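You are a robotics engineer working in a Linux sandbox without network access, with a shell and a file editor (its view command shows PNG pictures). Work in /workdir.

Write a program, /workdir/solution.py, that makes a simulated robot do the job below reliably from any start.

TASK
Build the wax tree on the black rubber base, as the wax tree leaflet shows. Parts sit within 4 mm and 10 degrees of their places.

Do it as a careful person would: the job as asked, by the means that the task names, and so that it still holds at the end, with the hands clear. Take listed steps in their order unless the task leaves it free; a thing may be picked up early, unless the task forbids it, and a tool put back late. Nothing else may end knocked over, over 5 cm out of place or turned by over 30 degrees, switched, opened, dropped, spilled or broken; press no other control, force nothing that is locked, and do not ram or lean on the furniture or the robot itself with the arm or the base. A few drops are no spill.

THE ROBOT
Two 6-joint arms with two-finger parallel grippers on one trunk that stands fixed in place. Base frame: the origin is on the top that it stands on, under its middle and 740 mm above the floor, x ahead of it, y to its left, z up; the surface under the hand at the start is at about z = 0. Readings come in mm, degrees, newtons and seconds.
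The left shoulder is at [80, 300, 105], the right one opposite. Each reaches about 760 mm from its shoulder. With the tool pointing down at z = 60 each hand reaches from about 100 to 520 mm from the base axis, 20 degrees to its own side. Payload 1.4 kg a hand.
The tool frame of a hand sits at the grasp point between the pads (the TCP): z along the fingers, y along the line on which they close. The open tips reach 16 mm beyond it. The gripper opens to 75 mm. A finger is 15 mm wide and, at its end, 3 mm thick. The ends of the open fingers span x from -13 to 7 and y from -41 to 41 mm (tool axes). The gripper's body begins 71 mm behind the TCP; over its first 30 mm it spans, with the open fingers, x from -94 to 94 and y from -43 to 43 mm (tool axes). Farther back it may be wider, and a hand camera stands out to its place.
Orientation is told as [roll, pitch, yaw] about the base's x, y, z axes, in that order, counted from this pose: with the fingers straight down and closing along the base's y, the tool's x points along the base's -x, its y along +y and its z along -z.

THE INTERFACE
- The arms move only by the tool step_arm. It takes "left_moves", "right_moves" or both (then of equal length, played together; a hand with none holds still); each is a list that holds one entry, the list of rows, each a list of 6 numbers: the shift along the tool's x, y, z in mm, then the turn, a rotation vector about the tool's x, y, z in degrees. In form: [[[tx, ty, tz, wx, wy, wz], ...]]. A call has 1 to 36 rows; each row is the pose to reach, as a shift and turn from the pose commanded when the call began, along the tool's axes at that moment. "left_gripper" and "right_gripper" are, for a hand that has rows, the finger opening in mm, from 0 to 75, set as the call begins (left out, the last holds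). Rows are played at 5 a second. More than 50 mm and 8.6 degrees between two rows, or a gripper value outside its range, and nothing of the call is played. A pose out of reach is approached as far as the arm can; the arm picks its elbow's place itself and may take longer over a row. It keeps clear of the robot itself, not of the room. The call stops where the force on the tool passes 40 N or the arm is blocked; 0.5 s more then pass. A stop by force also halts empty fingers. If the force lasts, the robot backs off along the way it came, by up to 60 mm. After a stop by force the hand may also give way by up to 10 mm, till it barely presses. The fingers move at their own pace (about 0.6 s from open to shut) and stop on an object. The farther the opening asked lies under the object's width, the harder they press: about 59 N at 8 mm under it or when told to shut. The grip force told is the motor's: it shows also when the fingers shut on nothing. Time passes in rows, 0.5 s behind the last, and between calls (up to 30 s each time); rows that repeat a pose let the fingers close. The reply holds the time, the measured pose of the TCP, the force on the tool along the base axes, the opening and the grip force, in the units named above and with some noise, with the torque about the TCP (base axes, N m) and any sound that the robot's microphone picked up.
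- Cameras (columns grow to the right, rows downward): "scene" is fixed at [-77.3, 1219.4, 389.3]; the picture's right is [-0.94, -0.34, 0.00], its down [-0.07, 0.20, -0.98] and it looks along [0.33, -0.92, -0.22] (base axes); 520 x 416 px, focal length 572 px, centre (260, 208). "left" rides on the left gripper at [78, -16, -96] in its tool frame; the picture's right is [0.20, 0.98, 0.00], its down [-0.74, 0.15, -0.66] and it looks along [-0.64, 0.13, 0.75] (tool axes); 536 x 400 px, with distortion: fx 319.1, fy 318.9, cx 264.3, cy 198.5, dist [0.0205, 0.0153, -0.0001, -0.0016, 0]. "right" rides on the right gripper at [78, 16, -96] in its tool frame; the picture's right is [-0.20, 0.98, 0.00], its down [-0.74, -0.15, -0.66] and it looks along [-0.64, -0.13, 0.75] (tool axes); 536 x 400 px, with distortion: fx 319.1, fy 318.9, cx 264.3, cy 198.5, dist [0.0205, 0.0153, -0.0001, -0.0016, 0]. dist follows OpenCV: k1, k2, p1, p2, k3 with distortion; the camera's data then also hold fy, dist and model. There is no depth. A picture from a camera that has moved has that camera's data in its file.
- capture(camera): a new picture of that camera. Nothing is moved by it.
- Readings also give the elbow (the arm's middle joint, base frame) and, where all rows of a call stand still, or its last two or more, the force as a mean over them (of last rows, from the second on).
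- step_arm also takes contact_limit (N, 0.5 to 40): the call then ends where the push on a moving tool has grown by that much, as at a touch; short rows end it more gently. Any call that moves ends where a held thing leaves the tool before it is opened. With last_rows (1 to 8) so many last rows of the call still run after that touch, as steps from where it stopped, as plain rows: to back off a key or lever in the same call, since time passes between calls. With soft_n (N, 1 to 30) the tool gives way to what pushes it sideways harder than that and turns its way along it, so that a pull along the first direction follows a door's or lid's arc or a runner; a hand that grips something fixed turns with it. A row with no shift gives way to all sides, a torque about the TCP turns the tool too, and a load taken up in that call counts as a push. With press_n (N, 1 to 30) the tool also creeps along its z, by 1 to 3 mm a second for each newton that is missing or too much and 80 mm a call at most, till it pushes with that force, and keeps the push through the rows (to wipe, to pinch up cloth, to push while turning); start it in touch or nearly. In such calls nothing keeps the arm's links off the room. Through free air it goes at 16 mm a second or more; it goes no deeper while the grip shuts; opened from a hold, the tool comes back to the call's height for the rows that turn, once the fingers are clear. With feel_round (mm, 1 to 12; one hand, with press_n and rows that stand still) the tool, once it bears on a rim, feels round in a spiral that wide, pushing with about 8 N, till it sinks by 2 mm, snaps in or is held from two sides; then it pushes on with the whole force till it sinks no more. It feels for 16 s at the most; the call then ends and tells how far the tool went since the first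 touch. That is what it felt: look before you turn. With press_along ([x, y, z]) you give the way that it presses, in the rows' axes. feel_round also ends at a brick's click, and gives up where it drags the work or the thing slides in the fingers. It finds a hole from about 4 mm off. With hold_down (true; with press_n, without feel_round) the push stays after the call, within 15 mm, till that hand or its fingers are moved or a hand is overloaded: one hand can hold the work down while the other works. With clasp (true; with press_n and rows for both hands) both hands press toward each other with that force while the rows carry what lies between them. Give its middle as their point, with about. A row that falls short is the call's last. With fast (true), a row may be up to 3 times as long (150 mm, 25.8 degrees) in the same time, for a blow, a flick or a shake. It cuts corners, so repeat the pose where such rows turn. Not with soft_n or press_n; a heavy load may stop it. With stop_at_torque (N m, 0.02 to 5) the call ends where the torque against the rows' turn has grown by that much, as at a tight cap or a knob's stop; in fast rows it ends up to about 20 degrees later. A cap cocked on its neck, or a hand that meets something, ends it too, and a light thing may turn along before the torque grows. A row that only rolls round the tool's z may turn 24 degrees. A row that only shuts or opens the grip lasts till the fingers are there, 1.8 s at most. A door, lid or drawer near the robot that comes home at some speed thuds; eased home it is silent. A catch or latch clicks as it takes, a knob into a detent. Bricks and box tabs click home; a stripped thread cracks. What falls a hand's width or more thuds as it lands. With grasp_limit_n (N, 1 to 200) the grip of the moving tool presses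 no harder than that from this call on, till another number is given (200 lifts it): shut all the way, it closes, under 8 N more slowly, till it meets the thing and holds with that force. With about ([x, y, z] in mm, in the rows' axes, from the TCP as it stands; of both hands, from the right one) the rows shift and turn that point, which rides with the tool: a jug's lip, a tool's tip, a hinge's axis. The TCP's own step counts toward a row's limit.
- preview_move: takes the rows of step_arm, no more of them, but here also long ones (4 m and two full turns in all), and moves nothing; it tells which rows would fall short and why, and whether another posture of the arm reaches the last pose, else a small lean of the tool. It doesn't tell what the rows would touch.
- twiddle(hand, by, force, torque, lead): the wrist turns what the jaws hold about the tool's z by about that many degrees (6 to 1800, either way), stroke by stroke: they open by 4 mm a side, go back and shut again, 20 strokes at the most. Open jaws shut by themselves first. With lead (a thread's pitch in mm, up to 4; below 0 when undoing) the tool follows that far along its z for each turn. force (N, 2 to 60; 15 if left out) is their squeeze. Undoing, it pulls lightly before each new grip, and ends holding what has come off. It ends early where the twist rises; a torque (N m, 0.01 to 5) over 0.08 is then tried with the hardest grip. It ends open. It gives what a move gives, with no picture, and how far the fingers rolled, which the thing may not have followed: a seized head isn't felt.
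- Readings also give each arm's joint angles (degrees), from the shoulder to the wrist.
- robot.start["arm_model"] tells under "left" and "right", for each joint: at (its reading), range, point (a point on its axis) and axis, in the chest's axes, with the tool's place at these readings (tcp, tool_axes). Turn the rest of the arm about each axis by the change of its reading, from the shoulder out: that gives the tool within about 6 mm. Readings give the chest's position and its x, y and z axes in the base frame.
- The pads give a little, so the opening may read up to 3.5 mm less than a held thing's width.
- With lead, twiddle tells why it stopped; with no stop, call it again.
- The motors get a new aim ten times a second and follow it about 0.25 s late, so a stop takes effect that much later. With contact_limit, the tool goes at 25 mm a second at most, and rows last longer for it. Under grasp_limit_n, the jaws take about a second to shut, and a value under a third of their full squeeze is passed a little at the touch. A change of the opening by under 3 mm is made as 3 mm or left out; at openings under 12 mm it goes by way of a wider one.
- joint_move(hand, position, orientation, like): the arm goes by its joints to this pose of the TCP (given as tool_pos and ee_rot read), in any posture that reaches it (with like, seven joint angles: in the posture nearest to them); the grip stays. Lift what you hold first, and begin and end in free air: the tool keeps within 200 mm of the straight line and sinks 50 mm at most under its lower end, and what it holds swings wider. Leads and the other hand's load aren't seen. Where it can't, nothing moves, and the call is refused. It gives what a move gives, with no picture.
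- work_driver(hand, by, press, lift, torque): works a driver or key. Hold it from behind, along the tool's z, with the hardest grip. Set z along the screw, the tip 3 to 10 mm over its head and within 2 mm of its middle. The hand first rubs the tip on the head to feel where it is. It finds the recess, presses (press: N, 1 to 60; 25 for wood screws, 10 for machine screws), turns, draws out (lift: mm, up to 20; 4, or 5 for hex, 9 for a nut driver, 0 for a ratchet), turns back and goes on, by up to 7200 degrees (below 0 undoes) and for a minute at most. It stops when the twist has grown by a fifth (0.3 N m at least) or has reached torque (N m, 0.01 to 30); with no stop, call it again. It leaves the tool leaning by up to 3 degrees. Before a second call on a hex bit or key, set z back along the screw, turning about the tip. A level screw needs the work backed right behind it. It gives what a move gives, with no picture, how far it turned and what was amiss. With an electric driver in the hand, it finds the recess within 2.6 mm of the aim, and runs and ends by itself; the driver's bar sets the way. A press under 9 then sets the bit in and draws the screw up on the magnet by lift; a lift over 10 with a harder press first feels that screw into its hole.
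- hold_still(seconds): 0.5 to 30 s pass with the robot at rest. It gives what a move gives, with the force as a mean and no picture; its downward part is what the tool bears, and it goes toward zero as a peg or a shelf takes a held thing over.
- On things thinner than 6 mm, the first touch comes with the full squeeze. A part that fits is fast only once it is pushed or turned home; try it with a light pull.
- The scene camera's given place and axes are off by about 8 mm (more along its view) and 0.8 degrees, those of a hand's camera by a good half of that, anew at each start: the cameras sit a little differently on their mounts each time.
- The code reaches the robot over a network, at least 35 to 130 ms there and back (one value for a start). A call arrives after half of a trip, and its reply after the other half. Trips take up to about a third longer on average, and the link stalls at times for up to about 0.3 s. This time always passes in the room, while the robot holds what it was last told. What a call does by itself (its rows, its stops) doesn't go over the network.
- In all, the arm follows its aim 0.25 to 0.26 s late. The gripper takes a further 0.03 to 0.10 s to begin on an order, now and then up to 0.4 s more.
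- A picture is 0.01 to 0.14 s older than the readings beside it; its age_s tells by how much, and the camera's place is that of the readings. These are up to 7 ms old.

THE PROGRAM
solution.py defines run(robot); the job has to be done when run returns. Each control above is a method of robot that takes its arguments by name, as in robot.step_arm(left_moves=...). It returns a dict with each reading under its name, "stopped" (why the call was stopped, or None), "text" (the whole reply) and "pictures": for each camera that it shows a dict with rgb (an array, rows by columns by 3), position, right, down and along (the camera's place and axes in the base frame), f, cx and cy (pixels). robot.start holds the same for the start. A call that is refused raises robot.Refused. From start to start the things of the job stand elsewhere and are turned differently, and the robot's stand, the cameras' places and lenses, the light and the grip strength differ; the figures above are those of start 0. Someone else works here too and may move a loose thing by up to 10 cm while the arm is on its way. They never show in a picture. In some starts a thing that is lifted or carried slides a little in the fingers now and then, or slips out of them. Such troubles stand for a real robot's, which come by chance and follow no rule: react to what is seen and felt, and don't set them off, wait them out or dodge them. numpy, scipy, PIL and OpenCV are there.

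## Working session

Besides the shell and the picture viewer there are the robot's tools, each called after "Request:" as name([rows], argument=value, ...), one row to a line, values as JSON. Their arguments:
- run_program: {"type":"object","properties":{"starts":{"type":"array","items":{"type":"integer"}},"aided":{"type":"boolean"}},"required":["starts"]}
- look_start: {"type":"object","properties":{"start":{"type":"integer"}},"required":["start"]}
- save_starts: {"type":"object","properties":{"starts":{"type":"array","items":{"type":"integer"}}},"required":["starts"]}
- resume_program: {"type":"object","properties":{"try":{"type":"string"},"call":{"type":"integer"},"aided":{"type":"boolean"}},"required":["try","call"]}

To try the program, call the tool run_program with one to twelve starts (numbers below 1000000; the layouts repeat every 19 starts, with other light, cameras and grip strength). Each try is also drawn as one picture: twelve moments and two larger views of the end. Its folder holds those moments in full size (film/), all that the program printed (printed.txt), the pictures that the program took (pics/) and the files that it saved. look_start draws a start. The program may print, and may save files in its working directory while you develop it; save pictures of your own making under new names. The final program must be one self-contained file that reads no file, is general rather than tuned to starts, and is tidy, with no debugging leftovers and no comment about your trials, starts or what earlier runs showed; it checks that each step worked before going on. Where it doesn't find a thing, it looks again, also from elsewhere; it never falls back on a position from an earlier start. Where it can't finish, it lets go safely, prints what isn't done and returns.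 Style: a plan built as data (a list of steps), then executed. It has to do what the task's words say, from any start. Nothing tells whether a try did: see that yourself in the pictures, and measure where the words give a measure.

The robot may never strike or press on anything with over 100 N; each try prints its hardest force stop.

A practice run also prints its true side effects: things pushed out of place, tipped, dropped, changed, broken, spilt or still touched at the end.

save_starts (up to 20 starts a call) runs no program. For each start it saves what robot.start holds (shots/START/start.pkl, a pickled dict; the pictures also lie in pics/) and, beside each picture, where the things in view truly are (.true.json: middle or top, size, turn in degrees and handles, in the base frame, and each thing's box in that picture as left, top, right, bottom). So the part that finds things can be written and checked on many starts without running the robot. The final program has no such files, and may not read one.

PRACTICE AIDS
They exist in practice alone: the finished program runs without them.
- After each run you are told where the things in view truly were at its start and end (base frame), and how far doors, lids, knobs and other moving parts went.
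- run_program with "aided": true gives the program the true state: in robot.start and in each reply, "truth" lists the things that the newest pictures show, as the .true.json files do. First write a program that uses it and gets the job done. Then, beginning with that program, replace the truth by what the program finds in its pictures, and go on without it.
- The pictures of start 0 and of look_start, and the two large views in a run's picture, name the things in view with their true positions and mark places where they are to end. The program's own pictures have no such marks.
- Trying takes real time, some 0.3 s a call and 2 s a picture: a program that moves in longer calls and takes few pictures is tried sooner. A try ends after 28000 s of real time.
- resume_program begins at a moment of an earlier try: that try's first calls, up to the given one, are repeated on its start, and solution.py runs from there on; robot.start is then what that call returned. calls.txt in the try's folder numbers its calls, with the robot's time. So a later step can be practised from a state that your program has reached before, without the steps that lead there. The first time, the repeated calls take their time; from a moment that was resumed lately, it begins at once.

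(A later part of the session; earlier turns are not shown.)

```bash
cd /workdir && cat src/e_picture.py src/f_arm.py
```

```text
# ---------------------------------------------------------------- pictures

COLOURS = {  # the hues at which a likeness sets in, is full, wanes and ends; the saturations at which it sets in and is full
    'red': ((338, 348, 369, 380), (0.15, 0.5)), 'pink': ((285, 315, 345, 356), (0.07, 0.3)),
    'yellow': ((33, 43, 62, 80), (0.15, 0.55)), 'green': ((60, 95, 155, 185), (0.07, 0.33)),
    'blue': ((180, 205, 245, 300), (0.12, 0.4))}

Solid = namedtuple('Solid', 'colour shape pose')
Fit = namedtuple('Fit', 'pose information pull share count')


class Lens:
    def __init__(self, data):
        self.focal = np.array([data['f'], data.get('fy', data['f'])])
        self.centre = np.array([data['cx'], data['cy']]) - 0.4
        self.distortion = np.array(data.get('dist', np.zeros(5)), float)
        self.size = np.array(data['rgb'].shape[1::-1])

    def pixels(self, points):
        x, y = np.moveaxis(points[..., :2] / np.maximum(points[..., 2:], 1), -1, 0)
        k1, k2, p1, p2, k3 = self.distortion
        r = np.minimum(x * x + y * y, 1.5)
        swell = 1 + r * (k1 + r * (k2 + r * k3)) + np.clip(2 * p1 * y + 2 * p2 * x, -0.02, 0.02)
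        return np.stack([x * swell + p2 * r, y * swell + p1 * r], -1) * self.focal + self.centre

    def ray(self, pixel):
        ray = Z.copy()
        for _ in range(4):
            ray[:2] += (pixel - self.pixels(ray)) / self.focal
        return ray

    def shows(self, pixels, margin):
        return ((pixels > margin) & (pixels < self.size - 1 - margin)).all(-1)

    def paint(self, solids):
        canvas = np.zeros(self.size[::-1], np.uint8)
        for _, shape, pose in solids:
            points = carry(pose, shape.points)
            corners = (8 * self.pixels(points)).astype(np.int32)
            for piece in shape.pieces:
                if points[piece, 2].min() > 15:
                    cv2.fillConvexPoly(canvas, cv2.convexHull(corners[piece]), 1, shift=3)
        return canvas


def grown(mask, pixels):
    return cv2.dilate(mask, cv2.getStructuringElement(cv2.MORPH_ELLIPSE, (2 * pixels + 1,) * 2))


def sample(image, pixels):
    return cv2.remap(image, pixels.astype(np.float32), None, cv2.INTER_LINEAR, borderMode=cv2.BORDER_REPLICATE)


class Picture(Lens):
    """A picture in which solids, posed in the camera's frame, are fitted by their outlines."""

    FEWEST = 7  # points of an outline

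    def __init__(self, data):
        super().__init__(data)
        tints = unit(data['rgb'][::8, ::8].reshape(-1, 3) + 1.0) * 3 ** 0.5
        greys = tints[np.argsort(np.ptp(tints, axis=1))[:len(tints) * 3 // 4]]
        self.rgb = (data['rgb'] / np.median(greys, axis=0)).astype(np.float32)
        hue, saturation, value = cv2.split(cv2.cvtColor(cv2.GaussianBlur(self.rgb, (0, 0), 0.7), cv2.COLOR_RGB2HSV))
        chroma = saturation * value
        self.grey = chroma < 0.22 * value
        self.likeness = {'black': -4 * np.log(value + 10)}
        self.masks = {'black': np.float32((value < 0.42 * np.percentile(value[::4, ::4], 70)) & (chroma < 16))}
        for colour, (hues, (pale, full)) in COLOURS.items():
            by_hue = np.interp(range(361), hues, (0, 1, 1, 0), period=360).astype(np.float32)[hue.astype(int)]
            self.likeness[colour] = by_hue * np.clip((chroma / (value + 8) - pale) / (full - pale), 0, 1)
            self.masks[colour] = np.float32(self.likeness[colour] > 0.55)

    def contour(self, solid, others):
        """The points of a solid's outline, in its own frame, that stand out clearly, and their normals."""
        colour, shape, pose = solid
        points, normals = shape.outline(inv(pose)[:3, 3], (2 + shape.radius / 50) / self.focal[0])
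        seen = carry(pose, points)
        keep = np.flatnonzero((seen[:, 2] > 25) & self.shows(self.pixels(seen), 5))
        for other in [solid] + others:
            sight, outward = unit(seen[keep]), normals[keep] @ pose[:3, :3].T / self.focal[0]
            rays = unit(np.vstack([sight + pixels * outward for pixels in (0.3, 2.5, -2)]))
            eye = inv(other.pose)
            reach = other.shape.hit(eye[:3, 3], rays @ eye[:3, :3].T).reshape(3, -1)
            hidden = (reach < norm(seen[keep], axis=1)).any(0) & (other is not solid)
            blends = np.isfinite(reach[:2]).any(0) & (other.colour == colour)
            keep = keep[~hidden & ~blends]
        return points[keep], normals[keep]

    def project(self, pose, points, normals):
        """Pixels and normals of outline points, and how far each moves along its normal as the solid moves."""
        seen = carry(pose, points)
        pixels = self.pixels(seen)
        outward = unit(self.pixels(seen + 0.1 * normals @ pose[:3, :3].T) - pixels)
        scaled = outward * self.focal
        slope = np.c_[scaled, -(scaled * seen[:, :2]).sum(1) / seen[:, 2]] / seen[:, 2:] @ pose[:3, :3]
        return pixels, outward, np.c_[slope, np.cross(points, slope) * RAD]

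    def edges(self, colour, pixels, outward, reach):
        """How far along each normal the colour ends, and whether it does so within reach."""
        def profile(image, start, steps):
            return sample(image, pixels[:, None] + outward[:, None] * (start[:, None] + steps)[..., None])

        steps = np.arange(-reach - 2, reach + 2.1, 0.5)
        middles, start = steps[2:-2], np.zeros(len(pixels))
        if colour == 'black':
            inside = -np.sqrt(profile(self.rgb, start, steps).mean(2)) / 5
        else:
            inside = profile(self.likeness[colour], start, steps)
        drop = inside[:, :-4] - inside[:, 4:]
        offset, found = middles[(drop * (2 * reach + 1 - np.abs(middles))).argmax(1)], drop.max(1) > 0.18
        steps = np.arange(-2.5, 2.6, 0.5)
        for _ in range(2):
            colours = profile(self.rgb, offset, steps)
            colours *= (colours / (colours.mean((1, 2), keepdims=True) + 1)) ** 0.4 / 1.4  # blur favours the bright side
            if colour == 'yellow':  # in shade it differs from wood and red wax by little but its hue
                hue = unit(np.cross(colours[:, 0].mean(0), np.ones(3)))
                colours += 2 * colours @ np.outer(hue, hue)
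            if colour != 'black':
                colours -= 0.8 * colours.mean(2, keepdims=True)
            contrast = colours[:, 0] - colours[:, -1]
            fall = np.maximum(((colours[:, :-2] - colours[:, 2:]) * unit(contrast)[:, None]).sum(2), 0) ** 3 + 1e-6
            offset = offset + fall @ steps[1:-1] / fall.sum(1)
        return offset + (0.15 if colour == 'black' else 0.07), found & (norm(contrast, axis=1) > 12)

    def search(self, solid, points, normals, spread):
        """The pose, among those that the covariance allows, at which the outline best encloses the colour."""
        pixels, outward, rates = self.project(solid.pose, points, normals)
        drift = np.stack([self.pixels(carry(solid.pose @ motion(step), points)) - pixels for step in np.eye(6)])
        few = slice(None, None, 1 + len(points) // 90)
        root = np.linalg.cholesky(spread)
        doubt = norm(rates @ root, axis=1).mean()
        draws = np.random.default_rng(0).normal(size=(1500, 6))
        draws[0] = 0
        best = np.zeros(6)
        for scale, count in (1.3, 1500), (0.5, 600), (0.2, 300), (0.1, 200):
            blur = np.clip(doubt * scale / 6, 0.8, 5)
            mask = cv2.GaussianBlur(self.likeness[solid.colour], (0, 0), blur)
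            tried = best + scale * draws[:count]
            moved = pixels[few] + np.tensordot(tried @ root.T, drift[:, few], 1)
            step = (1 + blur) * outward[few]
            score = np.clip(sample(mask, moved - step) - sample(mask, moved + step), -0.5, 1).mean(1)
            best = tried[np.argmax(score - 0.004 * (tried ** 2).sum(1))]
        return solid.pose @ motion(root @ best)

    def fit(self, solid, spread, others, search=False):
        """Fits a solid whose pose is known up to a covariance. Gives None if too little of it is in view."""
        spread = spread + 1e-6 * np.eye(6)
        prior, pose = inv(spread), solid.pose
        points, normals = self.contour(solid, others)
        if search and len(points) >= self.FEWEST:
            pose = self.search(solid, points, normals, spread)
        traced = solid.pose
        for reach in (5, 4, 3, 2, 2) if search else (4, 3, 2):
            if np.abs(six_of(inv(traced) @ pose)).max() > 2:
                traced = pose
                points, normals = self.contour(solid._replace(pose=pose), others)
            if len(points) < self.FEWEST:
                return None
            pixels, outward, rates = self.project(pose, points, normals)
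            offset, found = self.edges(solid.colour, pixels, outward, reach)
            weight = found / (1 + (offset / (0.12 * reach ** 2)) ** 2) / 0.5 ** 2
            rates, gone = np.c_[rates, np.ones(len(rates))], six_of(inv(solid.pose) @ pose)
            table = (rates.T * weight) @ np.c_[rates, offset + rates[:, :6] @ gone]
            table = table[:6] - np.outer(table[:6, 6], table[6]) / (table[6, 6] + 0.15 ** -2)  # edges share a bias
            information, pull = table[:, :6], table[:, 7]
            step = np.linalg.solve(information + prior, pull)
            pose = solid.pose @ motion(step)
        hits = found & (np.abs(offset - rates[:, :6] @ (step - gone)) < 1)
        shaded = (sample(self.rgb, (pixels - 2 * outward)[None])[0].max(1) < 40) & (solid.colour != 'black')
        return Fit(pose, information, pull, hits.mean() / (1 - min(np.mean(shaded & ~hits), 0.2)), len(points))

    def match(self, solid, evidence, box):
        """Slides a solid's silhouette over a box of the picture. Gives the best score, up to 1, and that shift."""
        silhouette = self.paint([solid])
        x, y, width, height = cv2.boundingRect(silhouette)
        left, top, box_width, box_height, area = box
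        if not 0.35 * area < cv2.countNonZero(silhouette) < 2.5 * area:
            return 0, np.zeros(2)
        inside = np.pad(silhouette[y:y + height, x:x + width], 4)
        rim = grown(inside, 4) - grown(inside, 1)
        kernel = (inside / inside.sum() - rim / rim.sum()).astype(np.float32)
        size = np.maximum([box_width, box_height], [width, height]) + np.abs([box_width - width, box_height - height]) + 16
        corner = np.array([left + box_width // 2, top + box_height // 2]) - size // 2
        window = cv2.warpAffine(evidence, np.c_[np.eye(2), -corner], tuple(size.tolist()))
        _, score, _, at = cv2.minMaxLoc(cv2.matchTemplate(window, kernel, cv2.TM_CCORR))
        return score, corner + at + 4 - (x, y)
# ---------------------------------------------------------------- moving an arm

class Arm:
    KICK = np.array([2, 1.45, 1.4, 1.35, 1.5, 1.35])  # a jerk of one row stirs a joint at this many times its friction
    YIELD = np.array([0.45, 0.65, 0.65, 0.45, 0.4, 0.4])  # and the joint follows this share of the rest
    FINEST = np.array([0.08, 0.2, 0.2, 0.06, 0.06, 0.06])  # give or take this much

    def __init__(self, robot, side, belief):
        self.robot, self.side, self.stand = robot, side, shift(FEET[side])
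        data = robot.start['pictures'][side]
        eye = shift(data['position'])
        eye[:3, :3] = Rotation.from_matrix(np.c_[data['right'], data['down'], data['along']]).as_matrix()
        self.foot = Frame(belief, None, self.stand, variance([2, 2, 3, 0.7, 0.9, 0.01]))
        self.tool = Tool(belief, self.foot)
        self.camera = Frame(belief, self.tool, inv(self.told(robot.start)) @ eye, variance([3, 3, 5, 0.4, 0.4, 0.4]))
        self.lens = Lens(data)
        self.kicks, self.drags = np.array([self.KICK, self.KICK]), np.ones((2, 6))
        self.held, self.deliveries, self.finger_fits, self.trail = None, 0, 0, []
        self.aim = inverse(inv(self.stand) @ self.told(robot.start))
        self.read(robot.start)

    def told(self, reply):
        pose = shift(reply[f'{self.side}_tool_pos'])
        pose[:3, :3] = Rotation.from_euler('xyz', reply[f'{self.side}_ee_rot'], degrees=True).as_matrix()
        return pose @ FINGERS_DOWN

    def read(self, reply):
        """Takes the joints from their own readings and from the tool's, which together are finer than either."""
        self.angles, self.opening = list(reply[f'{self.side}_joint angles']), reply[f'{self.side}_opening']
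        self.force = np.array(reply[f'{self.side}_contact_force'])
        mirror = 1 if self.side == 'right' else -1
        rough = (np.delete(self.angles, 2) - [0, 0, 0, 0, 90, 0]) * [mirror, 1, 1, 1, -mirror, mirror]
        weights = np.repeat([0.3, 0.75], 3)
        miss = six_of(inv(self.stand @ forward(rough)[0]) @ self.told(reply)) * weights
        rates = jacobian(rough) * weights[:, None]
        self.joints = rough + np.linalg.solve(rates.T @ rates + np.eye(6), rates.T @ miss)
        self.tool.follow(self.joints, self.aim)

    def solve(self, poses):
        """The readings at which the tool truly has these poses."""
        return inverse(inv(self.foot.place()) @ poses) - self.tool.offset()

    def poses(self, joints):
        return self.foot.place() @ forward(joints + self.tool.offset())[0]

    def rates(self, point):
        """How a point of the tool moves and turns, along the table's axes, for a degree of each joint."""
        frame = self.tool.place() @ shift(point)
        return adjoint(shift(-frame[:3, 3]) @ self.tool.place()) @ jacobian(self.joints + self.tool.offset())

    def solids(self):
        tool = self.tool.place()
        fingers = [Solid('black', shape, tool @ shift(side * self.opening / 2 * Y)) for side, shape in FINGERS.items()]
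        return fingers + [Solid('black', PALM, tool)]

    def settle(self):
        """Sets the aim to where the arm is, so that rows count from a known pose."""
        pose = self.stand @ forward(self.joints)[0]
        angles = Rotation.from_matrix((pose @ FINGERS_DOWN)[:3, :3]).as_euler('xyz', degrees=True)
        self.aim = self.joints
        try:
            self.read(self.robot.joint_move(hand=self.side, position=pose[:3, 3].tolist(), orientation=angles.tolist(),
                                            like=self.angles))
        except self.robot.Refused:
            print(f'The {self.side} arm goes on from where it is read.')

    def play(self, rows, opening=None, **options):
        """Plays rows of joint angles, with more rows between those that lie too far apart."""
        rows = np.vstack([self.aim, *rows])
        poses = forward(rows)[0]
        steps = six_of(inv(poses[:-1]) @ poses[1:])
        parts = 1 + np.maximum(norm(steps[:, :3], axis=1) / 47, norm(steps[:, 3:], axis=1) / 8.2).astype(int)
        rows = np.vstack([np.linspace(a, b, n + 1)[1:] for a, b, n in zip(rows, rows[1:], parts)])
        if opening is not None:
            options[f'{self.side}_gripper'] = float(opening)
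        for chunk in np.array_split(rows, -(-len(rows) // 36)):
            moves = six_of(inv(forward(self.aim)[0]) @ forward(chunk)[0])
            reply = self.robot.step_arm(**{f'{self.side}_moves': [moves.tolist()]}, **options)
            self.aim = chunk[-1]
            self.read(reply)
            if reply['stopped']:
                self.settle()
                raise Trouble(f"the {self.side} arm was stopped: {reply['stopped']}")

    def grip(self, opening, **options):
        self.play([self.aim] * 2, opening, **options)

    def lead(self, joints, way):
        """How far the aim has to be ahead of joints that are to move in a way."""
        back, forth = friction(joints) * self.drags
        return np.where(way > 0, forth, -back) * (way != 0)

    def course(self, goal, pace, straight):
        """The rows that lead to a posture, on the shortest way for the joints or for the tool."""
        way = goal - self.joints
        poses = forward(np.linspace(self.joints, goal, 9))[0]
        steps = 8 * six_of(inv(poses[:-1]) @ poses[1:])
        count = 2 + int(max(norm(steps[:, :3], axis=1).max() / 26, norm(steps[:, 3:], axis=1).max() / 5) / pace)
        halfway = inverse(poses[0] @ motion(six_of(inv(poses[0]) @ poses[-1]) / 2))
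        bow = 4 * (halfway - self.joints - way / 2) * straight
        shares = (1 - np.cos(np.linspace(0, np.pi, count + 1)[1:, None])) / 2
        slopes = way + (1 - 2 * shares) * bow
        return self.joints + shares * (way + (1 - shares) * bow) + self.lead(goal, slopes * (np.abs(slopes) > 0.3))

    def glide(self, goal, opening=None, pace=1.0, straight=False):
        """Goes to a posture, and learns from where the joints stop how much they drag."""
        rows = self.course(goal, pace, straight)
        self.play([rows, rows[-1], goal], opening)
        short, lead = goal - self.joints, rows[-1] - goal
        if norm(jacobian(goal) @ short / np.repeat([25, 4], 3)) > 1:
            self.settle()
            raise Trouble(f'the {self.side} arm fell short')
        lesson = np.clip(short * lead / (lead ** 2 + 0.01), -0.4, 0.4)
        self.drags = np.clip(self.drags + 0.2 * lesson * [lead < 0, lead > 0], 0.5, 2)

    def lift(self, height):
        self.glide(raised(self.joints, height), pace=0.4, straight=True)

    def press(self, goal, point, force):
        """Goes to a posture nearby and bears down at a point of the tool. Then it lets up and stays where it is."""
        lead = -force * self.rates(point)[2] / (1000 * RAD * STIFFNESS)
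        rows = self.course(goal, 0.15, False)
        self.play([rows, rows[-1] + lead / 2] + [rows[-1] + lead] * 2)
        self.play([self.joints])

    def sink(self, point, depth):
        """Lowers a point of the tool by the shoulder alone, on a known arc, while friction locks the other joints."""
        self.nudge(-SHOULDER * depth / self.rates(point)[2, 1])

    def nudge(self, change):
        """Turns joints by a little. Small turns are made as jerks, whose size is learnt from how far the joints follow."""
        start, sign, size = self.joints, np.sign(change), np.abs(change)
        jerked, which = size < 0.6, ((sign > 0).astype(int), np.arange(6))
        lag, lead = friction(start)[which], self.lead(start, change * ~jerked)
        first = np.where(jerked, sign * (self.kicks[which] * lag + size / self.YIELD), lead + 0.7 * change)
        self.play([start + row for row in [first] + [lead + change] * (0 if jerked.all() else 3) + [change]])
        followed = (self.joints - start) * sign
        lesson = np.clip(0.4 * (size - followed) / self.YIELD, -0.3, 0.3) / lag + 0.08 * (followed < 0.04)
        self.kicks[which] = np.clip(self.kicks[which] + lesson * jerked * (size > 0), 0.8, 2.8)

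    def strictness(self, point, tolerance):
        """Like `rates`, in tolerances; a shift sideways counts as it will be when the shoulder has made up the height."""
        rates = self.rates(point)
        slant = rates[:, 1] / rates[2, 1] * [1, 1, 0, 1, 1, 1]
        return (rates - np.outer(slant, rates[2])) / np.array(tolerance)[:, None]

    def mend(self, goal, rates):
        """Nudges the arm toward a posture, by those few joints that promise the most. Tells whether any did."""
        error = rates @ (goal - self.joints)
        chosen = grid(*[(0, 1)] * 6)
        changes = chosen * (np.linalg.pinv(rates * chosen[:, None]) @ error)
        scatter = chosen * np.clip(0.06 + 0.35 * np.abs(changes), self.FINEST, 0.25) * norm(rates, axis=0)
        left = ((error - changes @ rates.T) ** 2).sum(1)
        change = changes[np.argmin(left + left ** 2 / 8 + (scatter ** 2).sum(1))]
        if leeway(self.joints + change) < 0:
            raise Trouble(f'the {self.side} arm does not reach that far')
        if change.any():
            self.nudge(change / max(1, np.abs(change).max() / 4))
        return change.any()
```

```bash
cd /workdir && cat src/g_world.py
```

```text
# ---------------------------------------------------------------- seeing

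class Ground:
    """A map of where the table has been seen to be bare. Elsewhere there may be boards, blocks and bars."""

    CELL, CLUTTER = 8, 18
    XS, YS = np.arange(0, 680, CELL), np.arange(-520, 760, CELL)
    POINTS = grid(XS, YS, [0])

    def __init__(self):
        self.bare, self.margins = np.zeros((2, len(self.POINTS)))

    def note(self, picture, camera, hidden):
        seen = carry(inv(camera), self.POINTS)
        pixels = picture.pixels(seen)
        shown = picture.shows(pixels, 1) & (seen[:, 2] > 1) & (norm(seen, axis=1) < min(2.5 * camera[2, 3], 450))
        column, row = pixels[shown].round().astype(int).T
        self.bare[shown] += 0.5 * (1 - hidden[row, column]) * (picture.grey[row, column] - self.bare[shown])
        bare = np.uint8(self.bare > 0.3).reshape(len(self.XS), -1)
        self.margins = self.CELL * cv2.distanceTransform(bare, cv2.DIST_L2, 5).ravel()

    def height(self, points):
        """How high the clutter may be under each point."""
        cells = ((points - self.POINTS[0]) / self.CELL).round().astype(int)
        margins = self.margins[np.ravel_multi_index((cells[..., 0], cells[..., 1]), (len(self.XS), len(self.YS)), 'clip')]
        return np.interp(margins, (self.CELL / 2, 2 * self.CELL), (self.CLUTTER, 0))


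class World:
    """The arms and the things that their cameras have found."""

    BOARD_TOP = 14
    SHOVE = [4, 4, 0.05, 0.1, 0.1, 6]  # how a thing may move on the table,
    WOBBLE = [0.3, 0.3, 0.6, 3, 3, 4]  # in its seat,
    SLIDE = [3, 0.5, 3, 3, 9, 3]  # and in the fingers, along the tool's axes

    def __init__(self, robot):
        self.robot, self.belief, self.ground, self.things = robot, Belief(), Ground(), []
        self.arms = [Arm(robot, side, self.belief) for side in FEET]
        self.losses = []  # where things have gone missing
        self.bearings = []  # directions in which the right camera has seen things that the left one found

    def oriented(self, arm):
        """Whether an arm knows its place well enough not to take a pattern for its neighbour."""
        return arm is self.arms[0] or len(self.bearings) > 2

    def other(self, arm):
        return self.arms[arm is self.arms[0]]

    def loose(self, name):
        """The things of a name that lie on their own and were seen there from two places."""
        return [thing for thing in self.things if thing.name == name and not thing.parent and thing.proven]

    def borne(self, thing):
        return [other for other in self.things if thing in other.stack()[1:]]

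    def load(self, arm):
        return [thing for thing in self.things if arm.held in thing.stack()]

    @staticmethod
    def slide(thing, sigmas):
        """The covariance for a held thing that shifts and turns between the pads, along the tool's axes."""
        effect = adjoint(inv(thing.pose) @ shift(PINCH))
        return effect @ variance(sigmas) @ effect.T

    def jolt(self, thing):
        """The covariance for how a thing may have moved on its own, if it is not where it was."""
        if isinstance(thing.parent, Tool):
            return self.slide(thing, self.SLIDE)
        if thing.parent:
            return variance(self.WOBBLE)
        steady = not thing.kind.foot and lean(thing.pose) < 30
        return level_variance(thing.pose, self.SHOVE) + (not steady) * variance(self.WOBBLE)

    def forget(self, thing):
        for each in [each for each in self.things if thing in each.stack()]:
            self.losses += [each.middle()] * each.proven
            self.things.remove(each)
            self.belief.remove(each)

    def solids(self, arm):
        """The solids of the hands, and of each thing that may be in view, in the frame of an arm's camera."""
        back = inv(arm.camera.place())

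        def in_view(solid):
            middle = carry(solid.pose, solid.shape.middle)
            return (np.abs(middle[:2]) < middle[2] * arm.lens.centre / arm.lens.focal + 1.3 * solid.shape.radius).all()

        hands = [solid._replace(pose=back @ solid.pose) for each in self.arms for solid in each.solids()]
        things = {thing: Solid(thing.kind.colour, thing.kind.shape, back @ thing.place()) for thing in self.things}
        return list(filter(in_view, hands)), {thing: solid for thing, solid in things.items() if in_view(solid)}

    def capture(self, arm):
        return Picture(self.robot.capture(camera=arm.side)['pictures'][arm.side])

    def learn(self, rates, fit, floor):
        """The measurement that a fit amounts to, where it is no better than a floor; and how surprising it is."""
        strength, axes = np.linalg.eigh(fit.information)
        axes, strength = axes[:, strength > 1e-3].T, strength[strength > 1e-3]
        sensitivity, surprise = axes @ rates, axes @ fit.pull / strength
        noise = np.diag(1 / strength) + axes @ floor @ axes.T
        oddness = surprise @ np.linalg.solve(sensitivity @ self.belief.spread @ sensitivity.T + noise, surprise)
        return (sensitivity, surprise, noise), oddness

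    def find_fingers(self, picture, arm):
        """Finds how a camera sits on its hand from the outline of the fingers."""
        pieces = [shape.points[piece] + side * arm.opening / 2 * Y for side, shape in FINGERS.items() for piece in shape.pieces]
        pose, rates = arm.tool.seen_from(arm.camera)
        roots = Solid('black', Shape([grid((-90, 5), (-80, 80), (-42, -100))]), pose)
        fit = picture.fit(Solid('black', Shape(pieces), pose), rates @ self.belief.spread @ rates.T, [roots], True)
        if fit and fit.share > 0.72:
            self.belief.measure(*self.learn(rates, fit, variance([0.3] * 3 + [0.25] * 3))[0])
            arm.finger_fits += 1

    def look(self, arm, explore=False, steady=()):
        """Takes a picture and brings the belief up to date; the steady things have just been seen by the other camera.
        Tells for the things that it could judge whether they are there."""
        picture = self.capture(arm)
        if arm.finger_fits < 3 and arm.opening > 70:
            self.find_fingers(picture, arm)
        eye, oriented = arm.camera.place()[:3, 3], self.oriented(arm)
        ranges = {thing: norm(thing.middle() - eye) for thing in self.solids(arm)[1] if oriented or not thing.kind.foot}
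        near = sorted((thing for thing in ranges if ranges[thing] < 450), key=ranges.get)[:None if explore else 16]
        near.sort(key=lambda thing: (not thing.proven, len(thing.misses), ranges[thing] / thing.kind.shape.radius ** 0.5))
        verdicts = {}
        for thing in near:
            movable = list(itertools.takewhile(lambda each: each not in steady and not verdicts.get(each), thing.stack()))
            verdict = self.track(picture, arm, thing, movable, any(verdicts.values()))
            if verdict is not None:
                verdicts[thing] = verdict
                self.judge(thing, verdict, eye)
            if verdict and not oriented:
                thing.note(self.bearings, eye)
        for older, thing in itertools.combinations(list(self.things), 2):
            double = thing.kind.colour == older.kind.colour and not thing.proven and not older.misses
            if double and norm(thing.middle() - older.middle()) < 0.7 * older.kind.shape.radius:
                self.forget(thing)
        if oriented:
            hands, things = self.solids(arm)
            known = grown(picture.paint(hands + [solid for thing, solid in things.items() if not thing.misses]), 2)
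            self.ground.note(picture, arm.camera.place(), known)
        if oriented and explore:
            self.discover(picture, arm, 1 - known)
            self.follow_base(picture, arm)
        return verdicts

    def judge(self, thing, seen, eye):
        """Notes whether a thing was seen. One that is missed from several sides is gone, unless what bears it has moved."""
        if seen:
            thing.misses.clear()
            thing.note(thing.sights, eye)
        elif not any(below.misses for below in thing.stack()[1:]):
            thing.note(thing.misses, eye)
            if len(thing.misses) > thing.proven + bool(thing.parent) and not self.borne(thing) and not isinstance(thing.parent, Tool):
                self.forget(thing)

    def follow_base(self, picture, arm):
        """If the base has turned up elsewhere, moves the tree there."""
        bases = self.loose('base')
        if len(bases) < 2 or not bases[0].misses:
            return
        old, new = bases[0], bases[-1]
        new.pose = shift(new.pose[:3, 3] - old.pose[:3, 3]) @ old.pose
        for thing in sorted(self.borne(old), key=lambda thing: len(thing.stack())):
            thing.sights, thing.misses = [], []
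            thing.loosen(self.jolt(thing) if thing.kind.foot else variance([0, 0, 0, 0, 0, 4]))
            if thing.parent is old:
                thing.parent = new
            elif not thing.kind.foot:
                self.turn_tier(picture, arm, thing)
        self.forget(old)

    def turn_tier(self, picture, arm, wheel):
        """Turns a wheel with its patterns till their colours agree with a picture."""
        tier = [wheel] + [thing for thing in self.things if thing.parent is wheel and thing.kind.foot]

        def agreement(yaw):
            pose = inv(arm.camera.place()) @ wheel.place() @ turn(yaw * Z) @ inv(wheel.place())
            solids = [Solid(thing.kind.colour, thing.kind.shape, pose @ thing.place()) for thing in tier]
            return sum(cv2.mean(picture.likeness[solid.colour], picture.paint([solid]))[0] for solid in solids) - abs(yaw) / 3000

        wheel.pose = wheel.pose @ turn(max(range(-180, 180, 4), key=agreement) * Z)

    def hiding(self, arm, thing):
        """The solids that may hide some of a thing."""
        hands, things = self.solids(arm)
        solids = hands + [solid for other, solid in things.items() if other is not thing]
        place = thing.place()
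        if thing.kind.foot and place[2, 3] < self.BOARD_TOP and lean(place) < 30:
            solids.append(Solid('wood', BOARD, inv(arm.camera.place()) @ shift(place[:3, 3] * [1, 1, 0])))
        return solids

    def track(self, picture, arm, thing, movable, anchored):
        """Fits a thing that may have moved with some of its stack. Gives whether it is there, or None if the picture
        cannot tell. Unless the picture is anchored by other things, the arm may be off as well."""
        kind = thing.kind
        pose, rates = thing.seen_from(arm.camera)
        solid, others = Solid(kind.colour, kind.shape, pose), self.hiding(arm, thing)
        watched = thing is self.other(arm).held  # the camera that rides with it misjudges its distance alike each time
        doubt = watched * shift_variance(0.006 * self.other(arm).camera.seen_from(thing)[0][:3, 3])
        spread, sight = rates @ self.belief.spread @ rates.T + doubt, inv(pose)[:3, 3]
        scale = picture.focal[0] / norm(sight)
        fit = picture.fit(solid, spread, others, search=scale * (np.diag(spread) @ [1, 1, 1, 0.3, 0.3, 0]) ** 0.5 > 3)
        if fit is None or fit.count < max(0.45 * scale * kind.shape.radius, 14) and not watched:
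            return None
        plain = fit.count > 1.2 * scale * kind.shape.radius and scale > 0.9
        if fit.share < 0.8:
            wide = 3 * spread + sum(rates[:, each.rows] @ self.jolt(each) @ rates[:, each.rows].T for each in movable)
            second = picture.fit(solid, wide, others, search=True)
            if second and second.share > max(0.5 + fit.share / 2, 0.78) and second.count > 0.7 * fit.count:
                fit = second
            elif fit.share < 0.62 and plain and movable and self.respin(picture, thing, solid, wide, others):
                return self.track(picture, arm, thing, [], anchored)
        if fit.share < (0.62 if thing.proven else 0.75):
            return False if plain and fit.share < 0.5 else None
        floor = variance([0.05, 0.05, 0.05, 0.25, 0.25, 0.4 if kind.period else 1000]) + shift_variance(0.002 * sight)
        thing.loosen(doubt)
        for boldness in 0.3, 1, 4:
            measurement, oddness = self.learn(rates, fit, floor)
            if oddness < 25:
                break
            if anchored and not movable:
                return None
            for each in movable:
                each.loosen(boldness * self.jolt(each))
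            if not anchored:
                arm.tool.doubt()
            if not thing.proven:
                thing.sights.clear()
        self.belief.measure(*measurement)
        return True

    def respin(self, picture, thing, solid, spread, others):
        """Tries whether a part on the tree has spun in its seat, and if so turns it."""
        stride = thing.kind.period // 6 * isinstance(thing.parent, Thing)
        spin = variance([0, 0, 0, 3, 3, stride / 2])
        fits = [picture.fit(solid._replace(pose=solid.pose @ turn(k * stride * Z)), spread + spin, others, search=True)
                for k in range(-2, 4) if stride]
        best = max((fit for fit in fits if fit and fit.share > 0.85 and fit.count > 20), key=lambda fit: fit.count * fit.share ** 4, default=None)
        if best:
            thing.pose = thing.pose @ turn(six_of(inv(solid.pose) @ best.pose)[3:])
            thing.loosen(spin + self.jolt(thing))
        return bool(best)

    def discover(self, picture, arm, free):
        """Tries to explain each patch of colour that no known thing accounts for."""
        for colour, mask in picture.masks.items():
            mask = cv2.morphologyEx(mask, cv2.MORPH_CLOSE, np.ones((9, 9))) if colour == 'black' else mask
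            patches = cv2.morphologyEx(mask.astype(np.uint8) * free, cv2.MORPH_OPEN, np.ones((9, 9) if colour == 'black' else (1, 1)))
            boxes = cv2.connectedComponentsWithStats(patches)[2][1:]
            for box in sorted(boxes[boxes[:, 4] > 70].tolist(), key=lambda box: -box[4])[:8]:
                for score, name, pose in self.guesses(picture, arm, colour, (mask - 0.5) * free, box)[:2]:
                    if score > 0.5 and self.admit(picture, arm, name, pose):
                        break

    @staticmethod
    def resting_poses(kind):
        """The ways in which a kind stands or lies on the table or on a board, each at many headings."""
        yield [shift(kind.foot * Z) @ turn(yaw * Z) for yaw in range(0, kind.period % 360 or 1, 12)]
        for tilt, roll in kind.lying:
            pose = turn(tilt * X) @ turn(roll * Z)
            pose[2, 3] = -carry(pose, kind.shape.points)[:, 2].min()
            yield [turn(yaw * Z) @ pose for yaw in range(0, 360, 15)]

    def guesses(self, picture, arm, colour, evidence, box):
        """For each way of resting, the pose that best explains a patch, as (score, name, pose); the best comes first."""
        camera, found = arm.camera.place(), []

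        def put(pose, shape, pixel):
            middle, ray = carry(pose, shape.middle), camera[:3, :3] @ picture.ray(pixel)
            reach = np.clip((middle[2] - camera[2, 3]) / min(ray[2], -0.01), 60, 480)
            return shift((camera[:3, 3] + reach * ray - middle) * [1, 1, 0]) @ pose

        def slid(pose, shape):
            solid = Solid(colour, shape, inv(camera) @ pose)
            score, move = picture.match(solid, evidence, box)
            return score, put(pose, shape, picture.pixels(carry(solid.pose, shape.middle)) + move)

        centre = np.array(box[:2]) + np.array(box[2:4]) / 2
        if -430 * unit(camera[:3, :3] @ picture.ray(centre))[2] < camera[2, 3] - 30:
            return found
        for name, kind in KINDS.items():
            for poses in self.resting_poses(kind) if kind.colour == colour else ():
                score, pose = max((slid(put(pose, kind.shape, centre), kind.shape) for pose in poses), key=lambda pair: pair[0])
                if score > 0.3:
                    score, pose = slid(pose, kind.shape)
                    found.append((score - 0.05 * (lean(pose) > 30), name, pose))
        return sorted(found, key=lambda guess: -guess[0])

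    def admit(self, picture, arm, name, pose):
        """Adds a thing if its outline fits near a guessed pose."""
        kind, camera = KINDS[name], arm.camera.place()
        resting = [0.15, 0.3, 0.3] if lean(pose) < 30 else [9, 14, 14]
        thing = Thing(self.belief, name, pose, level_variance(pose, [4, 4, *resting, 10]))
        self.things.append(thing)
        seen, rates = thing.seen_from(arm.camera)
        sight, others = inv(seen)[:3, 3], self.hiding(arm, thing)
        sight = sight / (pose[2, :3] @ sight)
        height = pose[2, :3] @ (rates @ self.belief.spread @ rates.T)[:3, :3] @ pose[2, :3]
        spread = level_variance(pose, [2, 2, 0.1, resting[1] + 1, resting[2] + 1, 10]) + height * shift_variance(sight)
        fit = picture.fit(Solid(kind.colour, kind.shape, seen), spread, others, search=True)
        scale = picture.focal[0] / norm(pose[:3, 3] - camera[:3, 3])
        if fit is None or fit.share < 0.75 or fit.count < 1.1 * scale * kind.shape.radius:
            self.forget(thing)
            return False
        thing.loosen(level_variance(pose, [60, 60, 0, 0, 0, 20]))
        self.belief.measure(*self.learn(rates, fit, variance([0.3, 0.3, 0.3, 1, 1, 2 if kind.period else 1000])
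                                        + shift_variance(2 * sight))[0])
        thing.note(thing.sights, camera[:3, 3])
        return True
```

```bash
cd /workdir && cat src/h_pilot.py
```

```text
# ---------------------------------------------------------------- getting about

def posture(reach, height, yaw, tilt):
    return inverse(shift(reach * X) @ grasp_pose(height, yaw, tilt))


def view_postures():
    ahead = np.array([posture(*choice) for choice in grid(range(130, 560, 60), range(70, 330, 50), (-50, -25, 0, 25, 50),
                                                           range(-20, 71, 15))])
    ahead = ahead[leeway(ahead) > 4]
    swings = np.random.default_rng(0).uniform(0, 20, len(ahead))
    return np.vstack([ahead + np.outer(swings + first, SWING) for first in range(-120, 120, 20)])


TUCKED, ALOFT, VIEWS = posture(150, 180, 0, 14), posture(300, 340, 0, 55), view_postures()
MAST = np.array([(-0.25 * z, 0, z, 55) for z in range(20, 500, 60)])
COLUMNS = np.array([(x, y, z, 45) for x, y, _ in FEET.values() for z in (20, 60, 100)])
HAND_BALLS = np.array([(85, 0, -100, 30), (35, 0, -110, 30), (-45, 0, -130, 50), (-85, 0, -166, 45)]
                      + [(x, side * y, z, r) for side in (-1, 1)
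                         for x, y, z, r in [(-5, 38, -2, 20), (-20, 35, -45, 40), (-60, 30, -75, 45)]])
HAND_WIRE, FINGER_WIRES = HAND.wire(60), {side: shape.wire(25) for side, shape in FINGERS.items()}
TABLE = grid(range(0, 620, 40), range(-480, 740, 40), [20])


class Pilot(World):
    """Moves the arms clear of all things, and points their cameras."""

    LEAFLET_FOOT = 460  # till the leaflet is found, it is taken to stand right behind the parts and all across the table
    OTHER_JOB = (300, 450)  # tall things may stand this far ahead, and this far to the right of the base
    MOST_VIEWS = 45

    def __init__(self, robot):
        super().__init__(robot)
        self.dice = np.random.default_rng(0)

    @staticmethod
    def arm_balls(arm, joints=None):
        joints = arm.joints if joints is None else joints
        knots = carry(arm.foot.place(), forward(joints)[1])
        links = np.vstack([np.linspace(a, b, 6) for a, b in zip(knots, knots[1:])])
        return np.r_[np.c_[links, np.full(len(links), 50)], np.c_[carry(arm.poses(joints), HAND_BALLS[:, :3]), HAND_BALLS[:, 3]]]

    def obstacles(self, skipped=()):
        return np.vstack([MAST, COLUMNS] + [thing.balls() for thing in self.things if thing not in skipped])

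    def load_balls(self, arm):
        balls = np.vstack([np.zeros((0, 4))] + [thing.balls() for thing in self.load(arm)])
        return np.c_[carry(inv(arm.tool.place()), balls[:, :3]), balls[:, 3]]

    def clearance(self, arm, joints, opening, balls, load=True):
        """For each posture, the distance of hand, load and forearm from the nearest of some balls; 60 at the most."""
        local = carry(inv(arm.poses(joints)), balls[:, :3])
        near = (np.abs(local - [-8, 0, -75]) - balls[:, 3:] < [172, 130, 185]).all(-1)
        points, gaps = local[near], np.full(near.shape, np.inf)
        folded = np.c_[points[:, 0], np.abs(points[:, 1]) - opening / 2, points[:, 2]]
        from_fingers = np.maximum(FINGERS[1].distance(folded), norm(np.maximum(folded * [1, -1, 1] - [6.4, 0, 15], 0), axis=1))
        gaps[near] = np.min([from_fingers, HAND.distance(points)]
                            + [norm(points - ball[:3], axis=1) - ball[3] for ball in self.load_balls(arm) if load], axis=0)
        _, elbow, pitch, side = np.moveaxis(carry(arm.foot.place(), forward(joints)[1]), 1, 0)
        for knot in side, pitch, (elbow + 2 * pitch) / 3, (2 * elbow + pitch) / 3:
            gaps = np.minimum(gaps, norm(knot[:, None] - balls[:, :3], axis=-1) - 45)
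        return np.minimum((gaps - balls[:, 3]).min(1), 60)

    def corners(self, arm, joints, opening, load=True):
        fingers = [wire + side * opening / 2 * Y for side, wire in FINGER_WIRES.items()]
        balls = [ball[:3] + ball[3] * np.r_[np.eye(3), -np.eye(3)] for ball in self.load_balls(arm) if load]
        return carry(arm.poses(joints), np.vstack(fingers + balls + [HAND_WIRE]))

    def room(self, corners):
        """How far hands are from the leaflet, from where the next job may be, and from the robot's back."""
        x, y, z = np.moveaxis(corners, -1, 0)
        leaflet = (corners - self.LEAFLET_FOOT * X) @ SHEET[:3, 2]
        for found in self.loose('leaflet')[-1:]:
            leaflet = LEAFLET.distance(carry(inv(found.pose), corners.reshape(-1, 3))).reshape(x.shape)
        base = max([thing.pose[1, 3] for thing in self.loose('base')], default=FEET['left'][1])
        other_job = np.maximum(self.OTHER_JOB[0] - x, y - base + self.OTHER_JOB[1])
        return np.minimum(np.minimum(leaflet, other_job), x + 120).min(-1)

    def route(self, arm, goal, opening, balls):
        """The postures through which the way to a goal is short and clear, and many postures along that way."""
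        ends = np.array([arm.joints, goal])
        stops = [*ends, *arm.trail[-6:], *(TUCKED + np.outer(self.dice.uniform(0, 30) + np.arange(-105, 90, 30), SWING))]
        for joints in *ends, ends.mean(0):
            stops += [joints + share * (toward - joints) * (1 - SWING) for toward in (ALOFT, TUCKED) for share in (0.2, 0.5, 1)]
            stops += [raised(joints, 40), raised(joints, 100), joints + 20 * SWING, joints - 20 * SWING, joints - 15 * SHOULDER]
        stops = np.array(stops)
        counts = 2 + (norm((stops[:, None] - stops) * [1, 1, 1, 0.7, 0.5, 0.3], axis=-1) / 2).astype(int)

        def margins(way):
            corners = self.corners(arm, way, opening)
            return np.c_[self.clearance(arm, way, opening, balls), corners[..., 2].min(1) - Ground.CLUTTER - 6,
                         self.room(corners), 4 * leeway(way)]

        def risk(way):
            left = margins(way)
            return np.inf if (left < least).any() else (np.maximum(28 - left[:, :3], 0) ** 2).sum() / 15

        costs, ways, least = counts + 5.0, {}, np.minimum(margins(ends).min(0), 12) - 4
        while True:
            before, legs, last = dijkstra(costs, indices=0, return_predecessors=True)[1], [], 1
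            if before[last] < 0:
                raise Trouble(f'the {arm.side} arm has no free way')
            while last:
                legs.insert(0, (before[last], last))
                last = before[last]
            if all(leg in ways for leg in legs):
                return [stops[last] for _, last in legs], np.vstack([ways[leg] for leg in legs])
            for leg in set(legs) - set(ways):
                ways[leg] = np.linspace(*stops[list(leg)], counts[leg])
                costs[leg] += risk(ways[leg])

    def drive(self, arm, goal, opening=None):
        """Takes an arm to a posture, round the things and the other arm."""
        balls = np.r_[self.obstacles(self.load(arm)), self.arm_balls(self.other(arm))]
        for joints in self.route(arm, goal, max(arm.opening, opening or 0), balls)[0]:
            arm.trail.append(arm.joints)
            arm.glide(joints, opening)

    def travel(self, arm, goal, opening=None):
        """Takes an arm to a posture; the other arm folds up and swings aside first if it is in the way."""
        other, width = self.other(arm), max(arm.opening, opening or 0)
        way = np.vstack([self.route(arm, goal, width, self.obstacles(self.load(arm)))[1], raised(goal, -50)])

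        def gap(joints):
            return self.clearance(arm, way, width, self.arm_balls(other, joints)).min()

        if gap(other.joints) < 50:
            self.drive(other, max(TUCKED + np.outer([0, 30, 60, 90], SWING) * np.sign(other.stand[1, 3]), key=gap))
        self.drive(arm, goal, opening)

    @staticmethod
    def in_sight(arm, views, points, radius):
        """For each posture and point: whether a ball there is in plain view past the open fingers, and the way to it."""
        cameras, lens = arm.poses(views) @ arm.camera.pose, arm.lens
        back = inv(arm.camera.pose)
        hand = [Solid('black', shape, back @ shift(side * 37.5 * Y)) for side, shape in FINGERS.items()]
        free = cv2.distanceTransform(np.pad(1 - lens.paint(hand + [Solid('black', PALM, back)]), 1), cv2.DIST_L2, 3)
        seen = carry(inv(cameras).astype(np.float32), points.astype(np.float32))
        pixels = seen[..., :2] / np.maximum(seen[..., 2:], 1) * lens.focal + lens.centre + 1
        column, row = np.moveaxis(np.clip(pixels, 0, lens.size + 1).astype(int), -1, 0)
        return free[row, column] * seen[..., 2] > radius * lens.focal[0], points - cameras[:, None, :3, 3]

    def coverage(self, arm, views, things):
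        """How well, from 0 to 1, each posture shows each spot of the table, and each of some things from a new side."""
        plain, ways = self.in_sight(arm, views, np.vstack([TABLE] + [thing.middle() for thing in things]), 22)
        far = norm(ways, axis=-1)
        shares = plain * np.clip((420 - far) / 130, 0, 1) * np.clip(-2.5 * ways[..., 2] / far - 0.8, 0, 1)
        for i, thing in enumerate(things, len(TABLE)):
            for before in thing.misses + thing.sights * (not thing.checked) if self.oriented(arm) else self.bearings:
                shares[:, i] *= ways[:, i] @ before < (Thing.APART - 0.02) * far[:, i]
        return shares

    def best_view(self, arm, views, merits, balls):
        """The posture of the highest merit that is well clear of all things and has a way to it, and that merit."""
        for batch in np.array_split(np.argsort(-merits)[:1500], 15):
            corners = self.corners(arm, views[batch], 75)
            clear = (self.clearance(arm, views[batch], 75, balls) > 40) & (self.room(corners) > 25)
            for i in batch[clear & (corners[..., 2].min(1) > 85) & (merits[batch] > 0)][:1]:
                with suppress(Trouble):
                    self.route(arm, views[i], 75, balls)
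                    return merits[i], views[i]
        return 0, None

    def survey(self, found):
        """Looks over the table till `found()` holds and no thing is in doubt; first where things were lost or are known to be."""
        fresh = np.ones(len(TABLE))
        for _ in range(self.MOST_VIEWS):
            doubtful = [thing for thing in self.things if (thing.misses or not thing.checked) and len(thing.misses) < 3
                        and not isinstance(thing.parent, Tool) and not any(below.misses for below in thing.stack()[1:])]
            if found() and not any(thing.proven for thing in doubtful) and all(map(self.oriented, self.arms)):
                break
            landmarks = [thing for thing in self.things if thing.proven and not thing.kind.foot]
            anchors = self.losses or [thing.middle() for thing in self.things if thing.proven] or [self.arms[0].tool.place()[:3, 3]]
            away = norm((TABLE[:, None] - anchors)[..., :2], axis=-1).min(1)
            weights = np.r_[fresh / (1 + (away / 130) ** 4) * (not found()), [3 + 12 * thing.proven for thing in doubtful]]
            options = []
            for arm in self.arms if self.loose('base') else self.arms[:1]:
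                stride = norm((VIEWS - arm.joints) * [1, 1, 1, 0.5, 0.5, 0.3], axis=1)
                some = (stride > 12) & (self.dice.random(len(VIEWS)) < 0.33)
                if self.oriented(arm):
                    merits = self.coverage(arm, VIEWS[some], doubtful) @ weights * (0.3 if arm.held else 1)
                else:
                    merits = self.coverage(arm, VIEWS[some], landmarks)[:, len(TABLE):].sum(1) * 30
                balls = np.r_[self.obstacles(self.load(arm)), self.arm_balls(self.other(arm), TUCKED)]
                options.append((*self.best_view(arm, VIEWS[some], merits / (1 + (stride[some] / 70) ** 2), balls), arm))
            merit, view, arm = max(options, key=lambda option: option[0])
            if not merit:
                break
            self.travel(arm, view, None if arm.held else 75)
            covered = self.coverage(arm, arm.joints[None], doubtful)[0] * self.oriented(arm)
            verdicts, eye = self.look(arm, explore=True), arm.camera.place()[:3, 3]
            fresh *= 1 - 0.8 * covered[:len(TABLE)]
            for thing in itertools.compress(doubtful, covered[len(TABLE):] > 0.5):
                if thing.parent:  # it may be hidden by the rest of the tree
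                    thing.note(thing.misses or thing.sights, eye)
                elif thing not in verdicts:
                    self.judge(thing, False, eye)
        for thing in [thing for thing in self.things if not thing.proven]:
            self.forget(thing)
        if found():
            self.losses.clear()

    def watch(self, arm, point, goal):
        """Brings the other camera to where it sees a point from the side while an arm works there; gives its arm or none."""
        other = self.other(arm)
        views = np.vstack([other.joints, VIEWS])
        plain, ways = (a[:, 0] for a in self.in_sight(other, views, point[None], 42))
        far, sight = norm(ways, axis=1), unit(point - (arm.poses(goal) @ arm.camera.pose)[:3, 3])
        merits = plain * norm(np.cross(unit(ways), sight), axis=1) ** 2 / np.maximum(far, 220)
        solids = [solid._replace(pose=arm.poses(goal) @ inv(arm.tool.place()) @ solid.pose) for solid in arm.solids()]
        solids += [Solid('', thing.kind.shape, thing.place()) for thing in self.things if thing is not arm.held]
        for spot in point, point + 12 * Z:
            hidden = np.zeros(plain.sum(), bool)
            for _, shape, pose in solids:
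                hidden |= np.isfinite(shape.hit(carry(inv(pose), spot), -unit(ways[plain]) @ pose[:3, :3]))
            merits[plain] *= 1 - 0.5 * hidden
        merits /= 1 + norm(views - other.joints, axis=1) ** 0.5 / 25
        balls = np.r_[self.obstacles(), self.arm_balls(arm), self.arm_balls(arm, goal)]
        merit, view = self.best_view(other, views, merits, balls)
        if merit and norm(view - other.joints) > 0:
            self.drive(other, view, 75)
        return [other] if merit else []
```

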